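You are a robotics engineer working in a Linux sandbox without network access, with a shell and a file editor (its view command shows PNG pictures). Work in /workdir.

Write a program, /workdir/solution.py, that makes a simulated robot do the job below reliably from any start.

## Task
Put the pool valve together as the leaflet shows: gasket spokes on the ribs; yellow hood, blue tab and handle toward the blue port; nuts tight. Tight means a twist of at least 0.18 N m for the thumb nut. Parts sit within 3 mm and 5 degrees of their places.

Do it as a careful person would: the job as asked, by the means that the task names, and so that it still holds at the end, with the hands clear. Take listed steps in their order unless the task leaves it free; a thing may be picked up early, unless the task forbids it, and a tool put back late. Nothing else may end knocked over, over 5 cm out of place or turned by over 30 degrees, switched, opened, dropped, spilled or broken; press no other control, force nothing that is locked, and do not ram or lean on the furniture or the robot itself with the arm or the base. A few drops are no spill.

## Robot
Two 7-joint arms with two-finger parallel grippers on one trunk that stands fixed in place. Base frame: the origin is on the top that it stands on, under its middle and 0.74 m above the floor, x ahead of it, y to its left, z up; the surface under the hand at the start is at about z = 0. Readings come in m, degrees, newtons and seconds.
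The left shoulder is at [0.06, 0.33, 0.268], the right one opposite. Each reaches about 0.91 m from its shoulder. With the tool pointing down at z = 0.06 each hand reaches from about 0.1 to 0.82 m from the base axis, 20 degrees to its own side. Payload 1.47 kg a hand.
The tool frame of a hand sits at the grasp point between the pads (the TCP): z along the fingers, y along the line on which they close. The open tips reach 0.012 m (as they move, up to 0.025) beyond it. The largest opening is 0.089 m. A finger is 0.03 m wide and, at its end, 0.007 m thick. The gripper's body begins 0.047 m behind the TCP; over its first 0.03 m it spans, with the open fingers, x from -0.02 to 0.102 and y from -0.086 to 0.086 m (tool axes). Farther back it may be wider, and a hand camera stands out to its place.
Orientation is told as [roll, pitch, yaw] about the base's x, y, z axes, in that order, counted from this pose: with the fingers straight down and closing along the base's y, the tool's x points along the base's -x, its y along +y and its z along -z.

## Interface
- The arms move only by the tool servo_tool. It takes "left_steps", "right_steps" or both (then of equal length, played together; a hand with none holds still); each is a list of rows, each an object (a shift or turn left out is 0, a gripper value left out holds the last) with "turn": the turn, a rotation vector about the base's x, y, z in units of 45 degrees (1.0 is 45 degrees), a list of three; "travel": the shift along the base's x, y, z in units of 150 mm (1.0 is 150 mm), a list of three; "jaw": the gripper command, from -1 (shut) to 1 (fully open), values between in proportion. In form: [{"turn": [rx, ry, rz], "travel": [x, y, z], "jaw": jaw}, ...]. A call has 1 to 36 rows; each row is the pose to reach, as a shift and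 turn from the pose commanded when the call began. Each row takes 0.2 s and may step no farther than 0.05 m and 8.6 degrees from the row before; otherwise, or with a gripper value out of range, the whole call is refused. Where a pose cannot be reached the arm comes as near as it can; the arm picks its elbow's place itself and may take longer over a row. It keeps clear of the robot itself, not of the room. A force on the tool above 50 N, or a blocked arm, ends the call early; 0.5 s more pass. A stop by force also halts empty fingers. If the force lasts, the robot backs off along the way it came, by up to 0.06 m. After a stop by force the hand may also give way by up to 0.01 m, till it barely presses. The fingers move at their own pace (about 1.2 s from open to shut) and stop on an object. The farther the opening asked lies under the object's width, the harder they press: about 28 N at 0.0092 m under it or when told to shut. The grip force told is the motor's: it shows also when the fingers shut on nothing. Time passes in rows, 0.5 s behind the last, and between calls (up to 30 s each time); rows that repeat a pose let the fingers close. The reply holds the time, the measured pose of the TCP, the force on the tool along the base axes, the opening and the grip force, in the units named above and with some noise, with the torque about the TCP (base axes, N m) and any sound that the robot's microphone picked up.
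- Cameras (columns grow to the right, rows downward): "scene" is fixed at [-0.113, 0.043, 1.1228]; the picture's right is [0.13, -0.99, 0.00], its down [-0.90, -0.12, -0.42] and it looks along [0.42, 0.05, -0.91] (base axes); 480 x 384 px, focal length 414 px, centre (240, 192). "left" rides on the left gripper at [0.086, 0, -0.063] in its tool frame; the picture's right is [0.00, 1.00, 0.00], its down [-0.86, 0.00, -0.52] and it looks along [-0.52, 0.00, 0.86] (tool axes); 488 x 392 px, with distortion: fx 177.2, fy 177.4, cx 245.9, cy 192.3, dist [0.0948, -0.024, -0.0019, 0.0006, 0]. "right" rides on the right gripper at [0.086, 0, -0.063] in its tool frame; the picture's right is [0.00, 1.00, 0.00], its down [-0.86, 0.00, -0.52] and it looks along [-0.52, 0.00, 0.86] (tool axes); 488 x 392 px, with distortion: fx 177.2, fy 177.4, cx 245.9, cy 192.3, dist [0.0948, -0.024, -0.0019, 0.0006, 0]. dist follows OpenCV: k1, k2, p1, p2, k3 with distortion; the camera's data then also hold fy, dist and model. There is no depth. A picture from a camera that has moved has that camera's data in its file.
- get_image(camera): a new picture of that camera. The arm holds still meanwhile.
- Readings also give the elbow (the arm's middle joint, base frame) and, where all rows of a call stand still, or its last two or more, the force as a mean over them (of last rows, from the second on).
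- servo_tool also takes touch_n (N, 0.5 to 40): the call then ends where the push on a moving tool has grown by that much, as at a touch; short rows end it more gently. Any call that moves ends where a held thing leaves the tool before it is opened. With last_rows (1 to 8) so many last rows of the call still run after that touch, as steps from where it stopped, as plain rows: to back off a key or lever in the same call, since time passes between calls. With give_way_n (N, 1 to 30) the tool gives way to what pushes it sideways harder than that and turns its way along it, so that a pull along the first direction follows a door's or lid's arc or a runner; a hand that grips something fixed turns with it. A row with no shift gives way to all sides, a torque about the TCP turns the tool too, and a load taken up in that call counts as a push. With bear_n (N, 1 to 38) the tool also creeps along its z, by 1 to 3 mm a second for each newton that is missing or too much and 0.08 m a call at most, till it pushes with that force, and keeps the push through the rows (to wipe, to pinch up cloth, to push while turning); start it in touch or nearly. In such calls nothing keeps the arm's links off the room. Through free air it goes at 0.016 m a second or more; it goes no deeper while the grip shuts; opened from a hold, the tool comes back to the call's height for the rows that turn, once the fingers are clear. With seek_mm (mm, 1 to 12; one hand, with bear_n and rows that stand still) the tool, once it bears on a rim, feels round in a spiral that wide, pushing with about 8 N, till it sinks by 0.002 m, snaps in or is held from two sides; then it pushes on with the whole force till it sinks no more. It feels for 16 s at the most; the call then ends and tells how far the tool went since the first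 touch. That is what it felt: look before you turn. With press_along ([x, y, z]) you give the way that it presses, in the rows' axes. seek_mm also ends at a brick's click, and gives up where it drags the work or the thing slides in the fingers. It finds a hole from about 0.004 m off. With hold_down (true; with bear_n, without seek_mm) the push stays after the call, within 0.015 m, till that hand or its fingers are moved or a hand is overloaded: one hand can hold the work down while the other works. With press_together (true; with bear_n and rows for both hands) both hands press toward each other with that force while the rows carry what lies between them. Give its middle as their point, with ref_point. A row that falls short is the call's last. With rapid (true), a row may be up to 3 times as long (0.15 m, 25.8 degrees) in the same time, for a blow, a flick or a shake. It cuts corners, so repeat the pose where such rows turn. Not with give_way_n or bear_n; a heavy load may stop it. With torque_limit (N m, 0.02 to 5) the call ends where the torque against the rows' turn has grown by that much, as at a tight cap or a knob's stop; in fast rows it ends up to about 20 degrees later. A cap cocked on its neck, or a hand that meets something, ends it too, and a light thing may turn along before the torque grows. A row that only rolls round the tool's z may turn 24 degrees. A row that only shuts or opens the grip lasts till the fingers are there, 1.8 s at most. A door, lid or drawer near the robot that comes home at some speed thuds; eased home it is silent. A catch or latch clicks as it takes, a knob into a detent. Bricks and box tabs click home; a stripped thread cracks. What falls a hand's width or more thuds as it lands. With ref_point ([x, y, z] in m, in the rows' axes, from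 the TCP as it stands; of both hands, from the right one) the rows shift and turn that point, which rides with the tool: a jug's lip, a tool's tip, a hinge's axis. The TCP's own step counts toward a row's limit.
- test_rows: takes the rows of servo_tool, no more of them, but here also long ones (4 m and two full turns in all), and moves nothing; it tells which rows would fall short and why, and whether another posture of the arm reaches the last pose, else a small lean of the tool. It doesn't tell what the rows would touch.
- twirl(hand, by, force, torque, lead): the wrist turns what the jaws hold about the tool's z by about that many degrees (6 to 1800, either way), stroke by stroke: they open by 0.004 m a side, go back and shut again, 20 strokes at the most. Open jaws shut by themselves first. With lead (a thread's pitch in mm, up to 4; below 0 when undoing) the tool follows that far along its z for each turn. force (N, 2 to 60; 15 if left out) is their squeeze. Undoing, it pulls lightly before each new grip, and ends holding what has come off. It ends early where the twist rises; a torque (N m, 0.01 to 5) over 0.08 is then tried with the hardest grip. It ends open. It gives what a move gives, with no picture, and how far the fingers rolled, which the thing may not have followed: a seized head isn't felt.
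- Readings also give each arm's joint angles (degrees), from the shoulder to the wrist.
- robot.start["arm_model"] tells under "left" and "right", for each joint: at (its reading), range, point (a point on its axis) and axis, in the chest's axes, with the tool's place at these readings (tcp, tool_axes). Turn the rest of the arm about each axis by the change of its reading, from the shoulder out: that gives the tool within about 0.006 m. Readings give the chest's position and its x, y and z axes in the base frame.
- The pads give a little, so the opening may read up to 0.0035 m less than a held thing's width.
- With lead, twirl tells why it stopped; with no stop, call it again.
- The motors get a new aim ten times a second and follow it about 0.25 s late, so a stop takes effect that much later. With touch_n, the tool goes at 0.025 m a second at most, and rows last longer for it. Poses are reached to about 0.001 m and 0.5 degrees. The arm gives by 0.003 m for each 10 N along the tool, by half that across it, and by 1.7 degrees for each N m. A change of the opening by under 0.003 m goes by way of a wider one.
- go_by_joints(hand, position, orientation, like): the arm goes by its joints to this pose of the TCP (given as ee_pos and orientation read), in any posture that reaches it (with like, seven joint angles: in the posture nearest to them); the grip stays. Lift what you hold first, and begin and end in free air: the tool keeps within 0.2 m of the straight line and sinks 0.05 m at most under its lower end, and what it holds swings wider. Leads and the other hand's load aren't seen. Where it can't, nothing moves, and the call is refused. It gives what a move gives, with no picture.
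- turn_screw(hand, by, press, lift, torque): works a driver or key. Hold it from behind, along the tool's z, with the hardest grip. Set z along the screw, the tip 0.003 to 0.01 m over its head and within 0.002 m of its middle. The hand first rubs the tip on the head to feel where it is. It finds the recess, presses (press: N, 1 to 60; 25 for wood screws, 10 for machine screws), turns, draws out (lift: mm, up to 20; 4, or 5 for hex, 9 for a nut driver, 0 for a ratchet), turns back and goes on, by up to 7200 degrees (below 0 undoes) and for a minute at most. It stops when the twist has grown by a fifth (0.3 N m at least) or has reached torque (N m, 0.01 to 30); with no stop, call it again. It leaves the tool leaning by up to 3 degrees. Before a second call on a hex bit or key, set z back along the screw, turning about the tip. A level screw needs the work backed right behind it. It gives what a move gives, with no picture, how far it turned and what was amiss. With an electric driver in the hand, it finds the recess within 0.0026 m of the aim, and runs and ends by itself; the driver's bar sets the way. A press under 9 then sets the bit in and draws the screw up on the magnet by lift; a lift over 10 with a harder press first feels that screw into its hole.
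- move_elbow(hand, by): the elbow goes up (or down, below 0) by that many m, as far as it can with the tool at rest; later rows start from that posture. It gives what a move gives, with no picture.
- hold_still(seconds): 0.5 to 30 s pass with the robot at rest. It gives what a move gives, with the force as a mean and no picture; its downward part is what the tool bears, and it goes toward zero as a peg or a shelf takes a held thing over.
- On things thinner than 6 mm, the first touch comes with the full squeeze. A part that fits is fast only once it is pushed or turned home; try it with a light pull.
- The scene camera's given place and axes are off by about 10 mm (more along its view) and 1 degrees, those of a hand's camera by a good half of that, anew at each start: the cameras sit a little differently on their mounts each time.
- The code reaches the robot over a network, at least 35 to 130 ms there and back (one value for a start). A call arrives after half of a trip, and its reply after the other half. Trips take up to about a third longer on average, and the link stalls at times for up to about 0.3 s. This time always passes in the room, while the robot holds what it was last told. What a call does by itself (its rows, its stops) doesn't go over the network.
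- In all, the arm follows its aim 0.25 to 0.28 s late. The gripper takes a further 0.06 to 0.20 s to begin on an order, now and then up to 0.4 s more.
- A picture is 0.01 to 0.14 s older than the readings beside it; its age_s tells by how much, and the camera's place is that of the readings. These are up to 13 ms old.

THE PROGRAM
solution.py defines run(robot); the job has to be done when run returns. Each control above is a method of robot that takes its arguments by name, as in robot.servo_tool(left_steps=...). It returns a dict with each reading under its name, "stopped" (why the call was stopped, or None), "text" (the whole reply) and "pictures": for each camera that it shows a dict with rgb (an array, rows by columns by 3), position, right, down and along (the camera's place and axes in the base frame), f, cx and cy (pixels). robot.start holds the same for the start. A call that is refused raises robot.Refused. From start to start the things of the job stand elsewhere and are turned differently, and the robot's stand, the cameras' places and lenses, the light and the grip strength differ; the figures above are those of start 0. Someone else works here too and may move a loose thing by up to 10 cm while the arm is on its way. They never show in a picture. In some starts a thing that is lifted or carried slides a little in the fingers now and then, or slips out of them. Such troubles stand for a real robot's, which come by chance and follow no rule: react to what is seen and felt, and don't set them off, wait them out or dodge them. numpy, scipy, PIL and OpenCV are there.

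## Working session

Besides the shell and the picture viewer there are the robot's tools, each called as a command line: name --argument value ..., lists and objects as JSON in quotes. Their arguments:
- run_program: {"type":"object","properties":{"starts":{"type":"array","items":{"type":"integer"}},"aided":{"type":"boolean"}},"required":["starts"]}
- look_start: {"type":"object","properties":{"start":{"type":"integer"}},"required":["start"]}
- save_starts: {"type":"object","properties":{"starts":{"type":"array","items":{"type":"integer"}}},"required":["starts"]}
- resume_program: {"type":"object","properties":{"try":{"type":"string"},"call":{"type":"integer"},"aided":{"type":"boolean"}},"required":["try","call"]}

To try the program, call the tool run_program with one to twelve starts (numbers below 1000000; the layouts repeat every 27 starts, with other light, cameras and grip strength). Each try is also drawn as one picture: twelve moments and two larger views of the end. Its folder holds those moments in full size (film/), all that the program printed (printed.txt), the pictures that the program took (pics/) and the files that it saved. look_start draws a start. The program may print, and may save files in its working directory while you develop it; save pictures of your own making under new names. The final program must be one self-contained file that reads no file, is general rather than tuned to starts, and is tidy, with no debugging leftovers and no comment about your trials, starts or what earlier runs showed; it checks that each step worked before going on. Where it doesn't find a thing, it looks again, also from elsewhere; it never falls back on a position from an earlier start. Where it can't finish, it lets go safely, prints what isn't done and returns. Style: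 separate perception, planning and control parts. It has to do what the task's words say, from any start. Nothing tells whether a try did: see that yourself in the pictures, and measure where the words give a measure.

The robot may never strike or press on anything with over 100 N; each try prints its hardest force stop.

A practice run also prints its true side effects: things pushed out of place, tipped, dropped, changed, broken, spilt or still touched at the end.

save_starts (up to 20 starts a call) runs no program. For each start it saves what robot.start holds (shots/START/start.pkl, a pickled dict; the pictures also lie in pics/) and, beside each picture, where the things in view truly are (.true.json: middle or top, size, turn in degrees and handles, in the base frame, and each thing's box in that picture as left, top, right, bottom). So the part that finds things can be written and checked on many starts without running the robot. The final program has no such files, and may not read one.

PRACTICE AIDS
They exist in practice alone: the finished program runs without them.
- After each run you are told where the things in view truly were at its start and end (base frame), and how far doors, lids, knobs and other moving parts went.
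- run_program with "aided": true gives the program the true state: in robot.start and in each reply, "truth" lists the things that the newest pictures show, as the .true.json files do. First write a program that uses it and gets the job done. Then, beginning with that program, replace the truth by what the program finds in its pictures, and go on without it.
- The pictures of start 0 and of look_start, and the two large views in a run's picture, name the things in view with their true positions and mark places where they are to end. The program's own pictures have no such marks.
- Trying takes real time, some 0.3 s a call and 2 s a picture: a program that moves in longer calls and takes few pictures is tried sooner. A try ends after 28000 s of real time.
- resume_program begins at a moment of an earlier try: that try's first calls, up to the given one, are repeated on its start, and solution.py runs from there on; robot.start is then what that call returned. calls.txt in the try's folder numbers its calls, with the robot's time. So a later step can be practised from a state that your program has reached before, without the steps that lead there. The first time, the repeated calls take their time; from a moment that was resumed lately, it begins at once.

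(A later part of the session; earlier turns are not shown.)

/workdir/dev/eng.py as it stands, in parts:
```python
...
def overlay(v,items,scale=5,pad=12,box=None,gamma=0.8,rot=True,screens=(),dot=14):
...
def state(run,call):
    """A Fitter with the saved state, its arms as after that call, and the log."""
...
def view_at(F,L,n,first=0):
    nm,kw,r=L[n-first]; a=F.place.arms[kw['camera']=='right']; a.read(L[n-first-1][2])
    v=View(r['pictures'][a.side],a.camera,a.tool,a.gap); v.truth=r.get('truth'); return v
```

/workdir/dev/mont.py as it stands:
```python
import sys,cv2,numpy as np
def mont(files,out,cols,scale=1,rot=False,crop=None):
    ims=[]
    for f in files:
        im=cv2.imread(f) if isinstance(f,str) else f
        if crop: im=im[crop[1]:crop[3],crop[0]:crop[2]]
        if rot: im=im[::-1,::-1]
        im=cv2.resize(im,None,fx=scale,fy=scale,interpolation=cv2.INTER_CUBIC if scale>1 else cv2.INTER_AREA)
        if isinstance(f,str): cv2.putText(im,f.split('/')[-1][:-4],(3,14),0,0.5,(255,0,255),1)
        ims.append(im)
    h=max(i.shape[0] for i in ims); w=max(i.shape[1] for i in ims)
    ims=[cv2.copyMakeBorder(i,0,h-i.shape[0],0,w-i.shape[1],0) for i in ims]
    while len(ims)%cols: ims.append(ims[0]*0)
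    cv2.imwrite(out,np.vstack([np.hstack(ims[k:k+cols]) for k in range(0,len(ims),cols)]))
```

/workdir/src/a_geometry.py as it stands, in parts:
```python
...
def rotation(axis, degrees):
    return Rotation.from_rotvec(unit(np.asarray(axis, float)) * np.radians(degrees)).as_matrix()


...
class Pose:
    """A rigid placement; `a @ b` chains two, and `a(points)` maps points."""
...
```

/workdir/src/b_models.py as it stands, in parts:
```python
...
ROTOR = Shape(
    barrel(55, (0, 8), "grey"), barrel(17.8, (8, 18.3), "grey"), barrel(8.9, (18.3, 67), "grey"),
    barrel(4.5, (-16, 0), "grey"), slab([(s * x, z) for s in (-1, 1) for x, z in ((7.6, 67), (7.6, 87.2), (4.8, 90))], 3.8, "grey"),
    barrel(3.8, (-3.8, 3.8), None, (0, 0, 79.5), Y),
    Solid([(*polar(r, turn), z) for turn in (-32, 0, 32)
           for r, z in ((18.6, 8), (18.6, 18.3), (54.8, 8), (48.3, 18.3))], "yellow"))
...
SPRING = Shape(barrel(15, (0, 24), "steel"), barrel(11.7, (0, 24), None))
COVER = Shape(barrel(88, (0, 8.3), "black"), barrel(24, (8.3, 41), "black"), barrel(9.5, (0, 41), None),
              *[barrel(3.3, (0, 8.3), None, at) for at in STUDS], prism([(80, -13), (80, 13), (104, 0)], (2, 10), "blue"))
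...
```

```bash
cd /workdir; cat > dev/show.sh <<'EOF'
#!/bin/bash
# show.sh RUN [from-pattern] : the notes, shortened
f=$(ls -d /workdir/runs/$1*/ | tail -1)notes.txt
sed -n "/${2:-STEP}/,\$p" $f | grep -v "picture\|stock\| call .*changed by as much" | sed -E 's/stopped in row [0-9]+ \([a-z]+ hand\): //; s/the force on the tool changed by as much as was asked/TOUCH/; s/; the commanded pose.*(got|one)//; s/ +/ /g; s/\[ /[/g; s/ None//' | grep -v "${3:-zzzz}" | cut -c1-${W:-230}
EOF
chmod +x dev/show.sh; dev/show.sh 011 STEP travel | head -100
```

```text
 0.0 STEP 1 rotor after call 74 
 0.0 choose rotor (222.0 499.4 20.2 y72.9 t3.5) [(1.46, 'left'), (5.24, 'right')] 
 136.6 track rotor 0.886 (222.4 498.7 13.3 y79.5 t16.2) | err [-0.3 -0.9 -3.2] true y79 t16
 141.2 track rotor 0.9248 (223.6 497.6 13.9 y79.3 t16.3) | err [0.8 -1.9 -2.5] true y79 t16
 141.2 close rotor 0.9115 (223.3 498.9 15.4 y79.3 t16.2) | err [0.5 -0.6 -1. ] true y79 t16
 145.8 settled [-0.0001 -0.0004 -0. ] [0.0455 -0.1654 0.0269] 
 146.9 at grip [0.2219 0.3857 -0.0127] 
 148.3 clasp rotor 0.0081 0.0076 [-0.03 0.41 -0.01] 
 156.7 regard rotor 0.7975 (340.9 102.1 114.2 y-90.2 t0.8) [-1.47 -0.82 4.41] [0.2748 -0.7197 0.1399] | err [-0.1 0.6 0.2] true y-90 t2
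 160.8 settled [-0. -0.0004 0.0008] [-0.0798 0.1587 0.1635] 
 163.1 insert 0.003216 [-0.3 0.61 3.22] [-1.5 -0.1 0.3] TOUCH 
 168.0 INSPECT rotor 0.8694 (339.3 99.4 58.8 y-89.2 t1.1) [0. 1.36] | err [-0.5 0.1 -1.2] true y-90 t0
 168.0 STEP 2 washer after call 101 
 168.0 choose washer (220.0 23.5 -0.1 y0.0 t6.4) [(2.19, 'left'), (2.17, 'right')] | err [0.3 -0.3 -0.1] true y65 t0
 178.4 track washer 0.7865 (220.1 23.2 -1.2 y2.3 t1.9) | err [0.1 -0.7 -1.2] true y65 t0
 183.0 track washer 0.7752 (221.0 23.3 -1.7 y1.6 t1.2) | err [0.9 -0.7 -1.7] true y65 t0
 183.0 close washer 0.777 (220.1 23.4 -0.9 y0.7 t1.0) | err [0.1 -0.6 -0.9] true y65 t0
 187.5 settled [-0.0001 -0.0004 -0.0003] [0.1193 -0.0071 0.0938] 
 188.6 at grip [0.0485 0.4532 0.3782] 
 190.0 clasp washer 0.0336 0.034 [0.2 0.07 0.44] 
 197.1 regard washer 0.7471 (339.6 99.6 183.8 y-120.1 t0.5) [-0.2558 -0.092 0.2386] [-0.2591 -0.3149 0.0681] | err [-0.4 -0.4 -1.2] true y-55 t1
 200.5 settled [-0.0003 0.0001 -0.0001] [-0.0063 0.1661 -0.1121] 
 204.2 insert -0.00115 [0.71 0.14 -1.15] [-0.1 0.3 0.3] 
 209.8 INSPECT washer 0.87 (340.8 100.5 78.5 y-120.1 t2.4) [0. 2.43] | err [-0.1 -0.4 0.5] true y-54 t0
 209.8 STEP 3 spring after call 125 
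 209.8 choose spring (467.2 413.4 -0.6 y0.0 t1.8) [(0.94, 'left'), (inf, 'right')] | err [-0.5 -0.4 -0.6] true y89 t0
 219.2 track spring 0.8493 (468.2 413.5 -1.3 y-2.1 t2.4) | err [0.4 -0. -1.3] true y89 t0
 224.1 track spring 0.746 (466.1 413.9 -3.2 y-0.9 t0.3) | err [-1.9 -0. -3.2] true y89 t0
 224.1 close spring 0.8242 (467.9 414.1 -0.2 y-17.0 t2.2) | err [0.2 0.5 -0.3] true y89 t0
 229.5 settled [0.0005 0. -0.0002] [0.0925 -0.1114 0.1 ] 
 230.6 at grip [0.221 -0.4683 0.4942] 
 232.0 clasp spring 0.03 0.03 [-0.12 0.05 0.19] 
 237.6 regard spring 0.8578 (338.0 100.3 177.7 y-60.1 t0.4) [-1.46 0.04 2.46] [-0.4488 -0.1241 0.0018] | err [-0.9 1.3 -3.3] true y30 t2
 240.0 settled [0.0002 -0.0002 -0.0003] [0.0368 0.0362 -0.1491] 
 243.9 insert -0.0004542 [0.1357 0.5039 -0.4542] [-0.5 -0.8 0.4] TOUCH 
 249.5 INSPECT spring 0.8751 (341.1 100.0 82.4 y-60.2 t1.6) [0. 1.58] | err [0.3 0.8 -1.6] true y30 t0
 249.5 STEP 4 cover after call 149 
 249.5 choose cover (239.2 -159.1 -0.3 y109.8 t0.2) [(0.6, 'left'), (1.29, 'right')] | err [0.4 0.3 -0.8] true y110 t0
 257.8 track cover 0.9401 (238.2 -160.1 -1.5 y109.8 t0.1) | err [-0.4 -0.5 -2. ] true y110 t0
 267.7 track cover 0.9269 (238.7 -159.9 -1.7 y109.8 t0.1) | err [-0.1 -0.4 -2.2] true y110 t0
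 267.7 close cover 0.928 (238.4 -160.0 -1.4 y109.8 t0.0) | err [-0.3 -0.5 -1.9] true y110 t0
 272.5 settled [-0.0004 0.0001 0. ] [-0.1154 0.0989 -0.0892] 
 273.6 at grip [0.66 0.31 1.01] 
 275.7 clasp cover 0.0519 0.048 [-0.06 -0.1 0.55] 
Traceback (most recent call last):
 File "solution.py", line 1594, in run
 try: _run(_Recorder(robot))
 ~~~~^^^^^^^^^^^^^^^^^^
 File "solution.py", line 1547, in run
 Fitter(robot).assemble()
 ~~~~~~~~~~~~~~~~~~~~~~^^
 File "solution.py", line 1543, in assemble
 self.fit_part(seat)
 ~~~~~~~~~~~~~^^^^^^
 File "solution.py", line 1615, in _fit_part_saving
 _fit_part(F, seat)
 ~~~~~~~~~^^^^^^^^^
 File "solution.py", line 1530, in fit_part
 self.pick(arm, thing, grip)
 ~~~~~~~~~^^^^^^^^^^^^^^^^^^
 File "solution.py", line 1478, in pick
 raise Setback(f"the fingers missed the {thing.kind.name}")
<run_path>.Setback: the fingers missed the cover
 275.7 END real 206 cpu 4.536 
```

```bash
cd /workdir; grep picture runs/011_start0/notes.txt | tr -s ' ' | tr '\n' ';'; cd dev; cat > t6.py <<'EOF'
from eng import *
F,L=state('011_start0',149)
pics=[i+74 for i,(n,k,r) in enumerate(L) if n=='get_image']
V=[view_at(F,L,i,74) for i in pics]
for i,(n,k,r) in enumerate(L[:28]):
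    if n=='hold_still': print(i+74,r['left_contact_force'],r['left_torque'],r['left_finger_gap'],r['left_gripper_force'],[x for x in r if 'left' in x and 'force' in x])
p=Pose((.2387,-.1595,0),rotation(Z,109.8))
mont([overlay(v,[(COVER,p)],700,dot=10) for v in V[-2:]]+[overlay(V[2],[(ROTOR,Pose((.3409,.1021,.1142),rotation(Z,-90)))],500,dot=10),overlay(V[10],[(SPRING,Pose((.3389,.099,.181)))],500,dot=10,pad=30)],'/tmp/a.png',2)
EOF
python3 t6.py
```

```text
 136.6 picture 80 left ; 141.2 picture 83 left ; 156.7 picture 91 left ; 168.0 picture 101 left ; 178.4 picture 105 right ; 183.0 picture 108 right ; 197.1 picture 116 right ; 209.8 picture 125 right ; 219.2 picture 129 left ; 224.1 picture 132 left ; 237.6 picture 141 left ; 249.5 picture 149 left ; 257.8 picture 154 left ; 267.7 picture 158 left ;79 [0.5, -0.1, 0.3] [0.0, -0.01, 0.01] 0.0888 0.1 ['left_contact_force', 'left_mean force', 'left_gripper_force']
82 [-0.5, 0.1, -0.8] [0.02, -0.02, 0.01] 0.0888 0.0 ['left_contact_force', 'left_mean force', 'left_gripper_force']
90 [0.7, -0.2, -1.2] [0.02, 0.0, 0.03] 0.0081 27.8 ['left_contact_force', 'left_mean force', 'left_gripper_force']
100 [0.2, -0.1, -1.0] [0.02, 0.0, 0.02] 0.0888 0.1 ['left_contact_force', 'left_mean force', 'left_gripper_force']
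```

View /tmp/a.png

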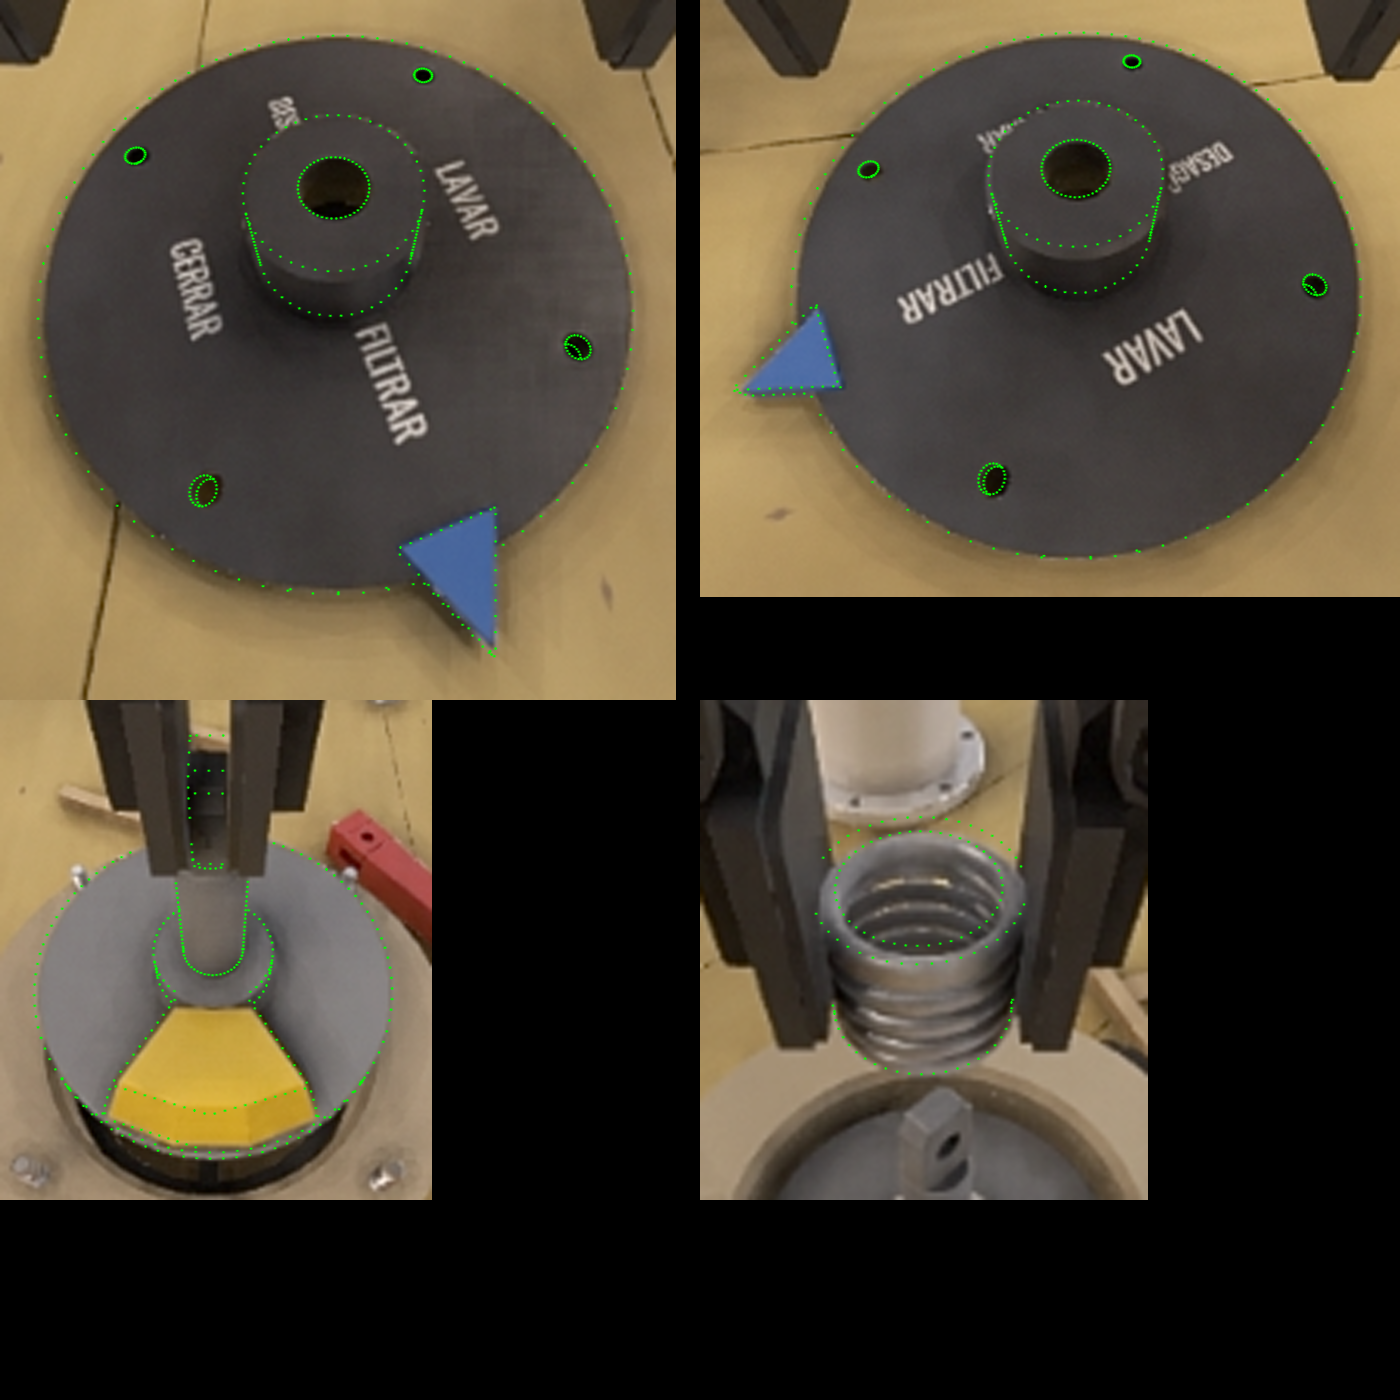

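```bash
cd /workdir && wc -l src/*.py dev/*.py && cat src/a_geometry.py src/b_models.py
```

```text
  211 src/a_geometry.py
  119 src/b_models.py
  207 src/c_view.py
  196 src/d_search.py
   71 src/e_scene.py
  186 src/f_reach.py
  184 src/g_plan.py
  113 src/h_arm.py
  143 src/i_workplace.py
  108 src/j_job.py
   16 dev/build.py
   74 dev/devtail.py
   63 dev/eng.py
   41 dev/kin.py
   14 dev/mont.py
   23 dev/replay.py
   18 dev/t1.py
    7 dev/t2.py
   15 dev/t3.py
   23 dev/t4.py
   16 dev/t5.py
    8 dev/t6.py
   27 dev/xlib.py
 1883 total
from functools import cached_property, lru_cache

import cv2
import numpy as np
from scipy.linalg import block_diag
from scipy.ndimage import maximum_filter
from scipy.spatial import ConvexHull
from scipy.spatial.transform import Rotation, Slerp

# ======================================================================================
# Geometry: poses and solids
# ======================================================================================

MM = 0.001
X, Y, Z = np.eye(3)


def unit(v):
    return v / np.maximum(np.linalg.norm(v, axis=-1, keepdims=True), 1e-12)


def rotation(axis, degrees):
    return Rotation.from_rotvec(unit(np.asarray(axis, float)) * np.radians(degrees)).as_matrix()


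def turn_between(a, b):
    """Rotation vector in degrees that takes the orientation a to b."""
    return Rotation.from_matrix(b @ a.T).as_rotvec(degrees=True)


def angle_between(a, b):
    return np.degrees(np.arctan2(np.linalg.norm(np.cross(a, b)), np.dot(a, b)))


def wrap(degrees, period=360.0):
    return (degrees + period / 2) % period - period / 2


class Pose:
    """A rigid placement; `a @ b` chains two, and `a(points)` maps points."""

    def __init__(self, p=(0, 0, 0), R=np.eye(3)):
        self.p, self.R = np.array(p, float), np.array(R, float)

    def __matmul__(self, other):
        return Pose(self(other.p), self.R @ other.R)

    def __call__(self, points):
        return np.asarray(points) @ self.R.T + self.p

    @property
    def inv(self):
        return Pose(-self.R.T @ self.p, self.R.T)

    @property
    def yaw(self):
        return np.degrees(np.arctan2(self.R[1, 0], self.R[0, 0]))

    @property
    def tilt(self):
        return angle_between(self.R[:, 2], Z)

    def shifted(self, by):
        return Pose(self.p + by, self.R)

    def turned(self, R, about=None):
        about = self.p if about is None else about
        return Pose(about + R @ (self.p - about), R @ self.R)

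    def nudged(self, step):
        """Shifted by step[:3] and turned about its own origin by step[3:] (radians)."""
        return Pose(self.p + step[:3], Rotation.from_rotvec(step[3:]).as_matrix() @ self.R)


def upright(x, y, z=0.0, yaw=0.0):
    return Pose((x, y, z), rotation(Z, yaw))


class Solid:
    """A convex piece of a shape, given in mm; a colour of None cuts it away."""

    def __init__(self, corners, colour, lines=None, barrel=None):
        self.corners, self.colour, self.barrel = np.asarray(corners, float) * MM, colour, barrel
        hull = ConvexHull(self.corners)
        keep = np.unique(hull.equations.round(6), axis=0, return_index=True)[1]
        self.planes = hull.equations[keep]
        self.lines = self.creases(hull) if lines is None else lines

    def creases(self, hull):
        lines = []
        for i, face in enumerate(hull.simplices):
            for j in hull.neighbors[i]:
                if j > i and hull.equations[i, :3] @ hull.equations[j, :3] < 0.97:
                    a, b = self.corners[np.intersect1d(face, hull.simplices[j])]
                    count = max(2, int(np.linalg.norm(b - a) / (2.5 * MM)))
                    along = (np.arange(count)[:, None] + 0.5) / count
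                    lines.append((a + along * (b - a), np.tile(unit(b - a), (count, 1))))
        return lines


def block(x, y, z, colour, yaw=0.0):
    return Solid(np.array([(a, b, c) for a in x for b in y for c in z]) @ rotation(Z, yaw).T, colour)


def prism(outline, z, colour):
    return Solid([(a, b, c) for a, b in outline for c in z], colour)


def barrel(radius, z, colour, at=(0, 0, 0), axis=Z):
    """A cylinder, or with two radii a cone, from z[0] to z[1] along an axis through `at`."""
    radii, at, axis = np.broadcast_to(radius, 2), np.asarray(at, float), np.asarray(axis, float)
    u = unit(np.cross(axis, Z if abs(axis[2]) < 0.9 else Y))

    def ring(count):
        a = np.linspace(0, 2 * np.pi, count, endpoint=False)[:, None]
        return np.cos(a) * u + np.sin(a) * np.cross(axis, u)

    sides = 12 if radii.max() < 6 else 24 if radii.max() < 30 else 48
    grow = 1 / np.cos(np.pi / sides) if colour is None else 1
    corners = [at + h * axis + r * grow * ring(sides) for r, h in zip(radii, z)]
    rim = ring(sides * 2)
    lines = [((at + h * axis + r * rim) * MM, np.cross(axis, rim)) for r, h in zip(radii, z)]
    ends = [(at + h * axis) * MM for h in z]
    return Solid(np.vstack(corners), colour, lines, (ends, radii * MM, axis))


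class Shape:
    """Solids added and cut away in order, with the edges that a camera can see on them."""

    def __init__(self, *solids):
        self.solids = solids
        self.planes = np.vstack([s.planes for s in solids]).astype(np.float32)
        sizes = [len(s.planes) for s in solids]
        self.firsts = np.cumsum([0] + sizes[:-1])
        self.filled = np.array([s.colour is not None for s in solids])
        self.inward = np.repeat(np.where(self.filled, 1, -1), sizes).astype(np.float32)
        self.corners = np.vstack([s.corners for s in solids if s.colour])
        self.middle = (self.corners.min(0) + self.corners.max(0)) / 2
        self.radius = np.linalg.norm(self.corners - self.middle, axis=1).max()

    def distance(self, points):
        """A lower bound of the distance to the surface, negative inside."""
        heights = self.planes[:, :3] @ np.asarray(points, np.float32).T + self.planes[:, 3:]
        result = np.full(len(points), np.inf)
        for first, solid in zip(self.firsts, self.solids):
            d = heights[first:first + len(solid.planes)].max(0)
            result = np.minimum(result, d) if solid.colour else np.maximum(result, -d)
        return result

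    def cast(self, eye, rays, shrink=0.0):
        """Per ray the multiple of it at which it first meets the shape, and the solid met."""
        height = (self.planes[:, :3] @ eye + self.planes[:, 3] + shrink * self.inward).astype(np.float32)
        slope = np.asarray(rays, np.float32) @ self.planes[:, :3].T
        slope[slope == 0] = 1e-12
        cross = -height / slope
        enter = np.maximum.reduceat(np.where(slope < 0, cross, -1e9), self.firsts, axis=1)
        leave = np.minimum.reduceat(np.where(slope > 0, cross, 1e9), self.firsts, axis=1)
        probe = np.where(self.filled, enter, leave) + 1e-5
        owner = np.full(probe.shape, -1)
        for k in range(len(self.solids)):
            within = (enter[:, k, None] < probe) & (probe < leave[:, k, None])
            owner[within] = k if self.filled[k] else -1
        probe[(owner < 0) | (probe < 0)] = np.inf
        rows, first = np.arange(len(probe)), probe.argmin(1)
        return probe[rows, first], np.where(np.isfinite(probe[rows, first]), owner[rows, first], -1)

    def is_crease(self, points, tangents):
        side = unit(np.cross(tangents, (0.31, 0.53, 0.79)))
        a = np.linspace(0, 2 * np.pi, 24, endpoint=False)[:, None, None]
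        around = points + 0.9 * MM * (np.cos(a) * side + np.sin(a) * np.cross(tangents, side))
        filled = (self.distance(around.reshape(-1, 3)) < 0).reshape(24, -1).mean(0)
        return (filled > 0.04) & (filled < 0.41) | (filled > 0.66) & (filled < 0.88)

    @cached_property
    def edges(self):
        points, tangents = (np.vstack(v) for v in zip(*[l for s in self.solids for l in s.lines]))
        keep = self.is_crease(points, tangents)
        return points[keep], tangents[keep]

    @cached_property
    def inner(self):
        """Some points spread through the material."""
        points = np.random.default_rng(0).uniform(self.corners.min(0), self.corners.max(0), (3000, 3))
        return points[self.distance(points) < 0][:150]

    def outline(self, eye):
        """Points and tangents of the creases and of the barrels' sides as seen from `eye`."""
        sides = [line for s in self.solids if s.barrel and s.colour for line in barrel_sides(*s.barrel, eye)]
        if not sides:
            return self.edges
        points, tangents = (np.vstack(v) for v in zip(*sides))
        keep = np.abs(self.distance(points)) < 0.4 * MM
        return np.vstack([self.edges[0], points[keep]]), np.vstack([self.edges[1], tangents[keep]])


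def barrel_sides(ends, radii, axis, eye):
    """The two lines along which a barrel's wall turns away from the eye."""
    length = np.linalg.norm(ends[1] - ends[0])
    up = (eye - ends[0]) @ axis
    out = eye - ends[0] - up * axis
    cosine = (radii[0] + (radii[1] - radii[0]) * up / length) / max(np.linalg.norm(out), 1e-9)
    count = int(length / (2 * MM))
    if abs(cosine) >= 1 or count < 2:
        return []
    along, lines = (np.arange(count)[:, None] + 0.5) / count, []
    for sign in (1, -1):
        radial = cosine * unit(out) + sign * np.sqrt(1 - cosine ** 2) * np.cross(axis, unit(out))
        a, b = ends[0] + radii[0] * radial, ends[1] + radii[1] * radial
        lines.append((a + along * (b - a), np.tile(unit(b - a), (count, 1))))
    return lines


# ======================================================================================
# Models: the gripper and the things on the table (solids in mm)
# ======================================================================================

FULL_GAP = 0.0889
CAMERA = Pose((0.0862, 0, -0.063), np.array([(0, 1, 0), (-0.8552, 0, -0.5183), (-0.5183, 0, 0.8552)]).T)
DOWN = np.diag([-1.0, 1.0, -1.0])


def tip_reach(gap):
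    """How far the finger tips stand beyond the TCP at this opening."""
    return np.sqrt(0.055 ** 2 - (gap / 2 - 0.009) ** 2) - 0.0299


def polar(radius, degrees):
    return radius * np.cos(np.radians(degrees)), radius * np.sin(np.radians(degrees))


def link(a, b, radius, half_width):
    return Solid([(x, *np.add(end, polar(radius, turn))) for x in (-half_width, half_width)
                  for end in (a, b) for turn in range(0, 360, 45)], "black")


def slab(outline, half_width, colour):
    """An outline in x and z, spread evenly to both sides in y."""
    return Solid([(x, y, z) for x, z in outline for y in (-half_width, half_width)], colour)


@lru_cache(maxsize=None)
def fingers(gap):
    inner, tip, solids = gap / 2 / MM, tip_reach(gap) / MM - 0.8, []
    for s in (-1, 1):
        joint, elbow = (s * (inner + 11), tip - 46), (s * (inner + 26), tip - 61)
        solids += [block((-14.8, 14.8), (s * inner, s * (inner + 7.5)), (tip - 39, tip), "black"),
                   block((-9, 9), (s * (inner + 5), s * (inner + 12.5)), (tip - 46, tip - 9), "black"),
                   link(joint, (s * 20, -76), 7.5, 15), link(joint, elbow, 7, 7), link(elbow, (s * 35, -91), 7, 7)]
    return Shape(*solids, block((-20, 20), (-50, 50), (-80, -47), "white"))


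STUDS = [np.array([*polar(75, turn), 0]) for turn in (45, 225, 135, 315)]
BODY = Shape(
    barrel(83.6, (0, 5.5), "beige"), barrel(65, (1, 84), "beige"), barrel(87.7, (74.7, 85), "beige"),
    barrel(57.9, (50, 120), None), barrel((57.9, 60.8), (80.9, 85), None), barrel(50.1, (8, 50), None),
    *[block((-55, 55), (-4.45, 4.45), (7, 50), "beige", turn) for turn in (0, 60, 120)],
    barrel(13.3, (7, 50), "beige"), barrel(5.8, (12, 50), None),
    *[barrel(2.7, (85, 105.6), "steel", at) for at in STUDS],
    *[barrel(radius, span, colour, (0, 0, 42), axis) for axis, ring in ((X, "blue"), (Y, "black"), (-X, "black"))
      for radius, span, colour in ((27.5, (87.5, 105.5), ring), (15.5, (87.5, 105.5), None))])
GASKET = Shape(barrel(56.4, (0, 8), "black"), barrel(50, (0, 8), None),
               *[block((-54, 54), (-3.55, 3.55), (0, 8), "black", turn) for turn in (0, 60, 120)],
               barrel(13.1, (0, 8), "black"), barrel(6, (0, 8), None))
ROTOR = Shape(
    barrel(55, (0, 8), "grey"), barrel(17.8, (8, 18.3), "grey"), barrel(8.9, (18.3, 67), "grey"),
    barrel(4.5, (-16, 0), "grey"), slab([(s * x, z) for s in (-1, 1) for x, z in ((7.6, 67), (7.6, 87.2), (4.8, 90))], 3.8, "grey"),
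    barrel(3.8, (-3.8, 3.8), None, (0, 0, 79.5), Y),
    Solid([(*polar(r, turn), z) for turn in (-32, 0, 32)
           for r, z in ((18.6, 8), (18.6, 18.3), (54.8, 8), (48.3, 18.3))], "yellow"))
WASHER = Shape(barrel(17, (0, 6), "white"), barrel(10.1, (0, 6), None))
SPRING = Shape(barrel(15, (0, 24), "steel"), barrel(11.7, (0, 24), None))
COVER = Shape(barrel(88, (0, 8.3), "black"), barrel(24, (8.3, 41), "black"), barrel(9.5, (0, 41), None),
              *[barrel(3.3, (0, 8.3), None, at) for at in STUDS], prism([(80, -13), (80, 13), (104, 0)], (2, 10), "blue"))
NUT = Shape(barrel(7.5, (0, 6), "brass"), barrel(12.6, (6, 17), "brass"), barrel(3.3, (0, 16), None),
            barrel((3.3, 4.2), (16, 17), None))
HANDLE = Shape(
    slab([(-19.7, 0), (-19.7, 23.6), (9, 23.6), (9, 0)], 12.2, "red"),
    slab([(9, 0), (9, 23.6), (71.8, 21.4), (71.8, 3.4)], 12.2, "red"),
    slab([(71.8, 3.4), (71.8, 21.4), (112.3, 26.1), (112.3, 13.8)], 12.2, "red"),
    slab([(51.6, 5), (74.4, 5), (63.3, -33.9), (70.1, -33.9)], 3.5, "red"),
    block((-8.3, 8.3), (-4.6, 4.6), (0, 23.6), None), barrel(3.8, (-12.2, 12.2), None, (0, 0, 12.3), Y))
PIN = Shape(barrel(8, (-15.6, 0), "steel"), barrel(3, (0, 28.6), "steel"), barrel((3, 1.5), (28.6, 31.2), "steel"))
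LEAFLET = Shape(Solid([(x, y, z) for x in (-210, 210) for y, z in ((-96, 0), (45, 265), (50, 265), (96, 0))], "grey"))
ARM_BASE = Shape(barrel(69, (0, 16), "white"), barrel(55, (16, 200), "white"), barrel(64, (200, 320), "white"))
WALL = Shape(block((-200, 1000), (0, 300), (0, 900), "white"))
RESTS_TOP = 0.033
POLE = Shape(block((-130, 55), (-45, 45), (0, 130), "black"), block((-130, 10), (-30, 30), (130, 900), "black"))


class Kind:
    """A sort of thing: its shape, its symmetry about z in degrees (0: round) and how it may rest.

    `rests` lists attitudes, each with the height of its support; `mark` is a second colour
    that tells which way the thing points.
    """

    def __init__(self, name, shape, colour, period, yaw_step, rests=((np.eye(3), 0),), mark=None, sure=0.6):
        self.name, self.shape, self.colour, self.period, self.mark = name, shape, colour, period, mark
        self.yaw_step, self.sure, self.resting_poses = yaw_step, sure, []
        for attitude, support in rests:
            for yaw in np.arange(0, max(period, 1) if abs(attitude[2, 2]) > 0.999 else 360, yaw_step):
                R = rotation(Z, yaw) @ attitude
                x, y, _ = R @ shape.middle
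                self.resting_poses.append(Pose((-x, -y, support * MM - (shape.corners @ R[2]).min()), R))

    def canonical(self, pose):
        """The same placement, told with z up where both ends are alike, and x level where a round thing lies."""
        if self.name in ("gasket", "washer", "spring") and pose.tilt > 90:
            pose = pose @ Pose(2 * self.shape.middle[2] * Z, rotation(X, 180))
        if not self.period:
            axis = pose.R[:, 2]
            x = unit(np.cross(Z if abs(axis[2]) < 0.9 else Y, axis))
            pose = Pose(pose.p, np.c_[x, np.cross(axis, x), axis])
        return pose


FLAT, ON_SIDE = np.eye(3), rotation(X, 90)
KINDS = {kind.name: kind for kind in (
    Kind("body", BODY, "beige", 360, 15, mark="blue", sure=0.4),
    Kind("leaflet", LEAFLET, "grey", 360, 8, sure=0.5),
    Kind("gasket", GASKET, "black", 60, 10, ((FLAT, 0), (FLAT, 12)), sure=0.5),
    Kind("rotor", ROTOR, "grey", 360, 30, [(FLAT, 6)] + [
        (rotation((*polar(1, way), 0), lean), 0) for lean, step in ((17, 45), (120, 90)) for way in range(0, 360, step)],
        mark="yellow"),
    Kind("washer", WASHER, "white", 0, 45),
    Kind("spring", SPRING, "steel", 0, 45, ((FLAT, 0), (ON_SIDE, 0)), sure=0.7),
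    Kind("cover", COVER, "black", 360, 15, mark="blue", sure=0.5),
    Kind("nut", NUT, "brass", 0, 45, ((FLAT, 0), (rotation(X, 180), 0), (ON_SIDE, 0))),
    Kind("handle", HANDLE, "red", 360, 15, ((ON_SIDE, 0), (ON_SIDE.T, 0), (FLAT, 0), (rotation(Y, -22), 0))),
    Kind("pin", PIN, "steel", 0, 20, ((ON_SIDE, 10), (rotation(X, 100), 0))))}
```

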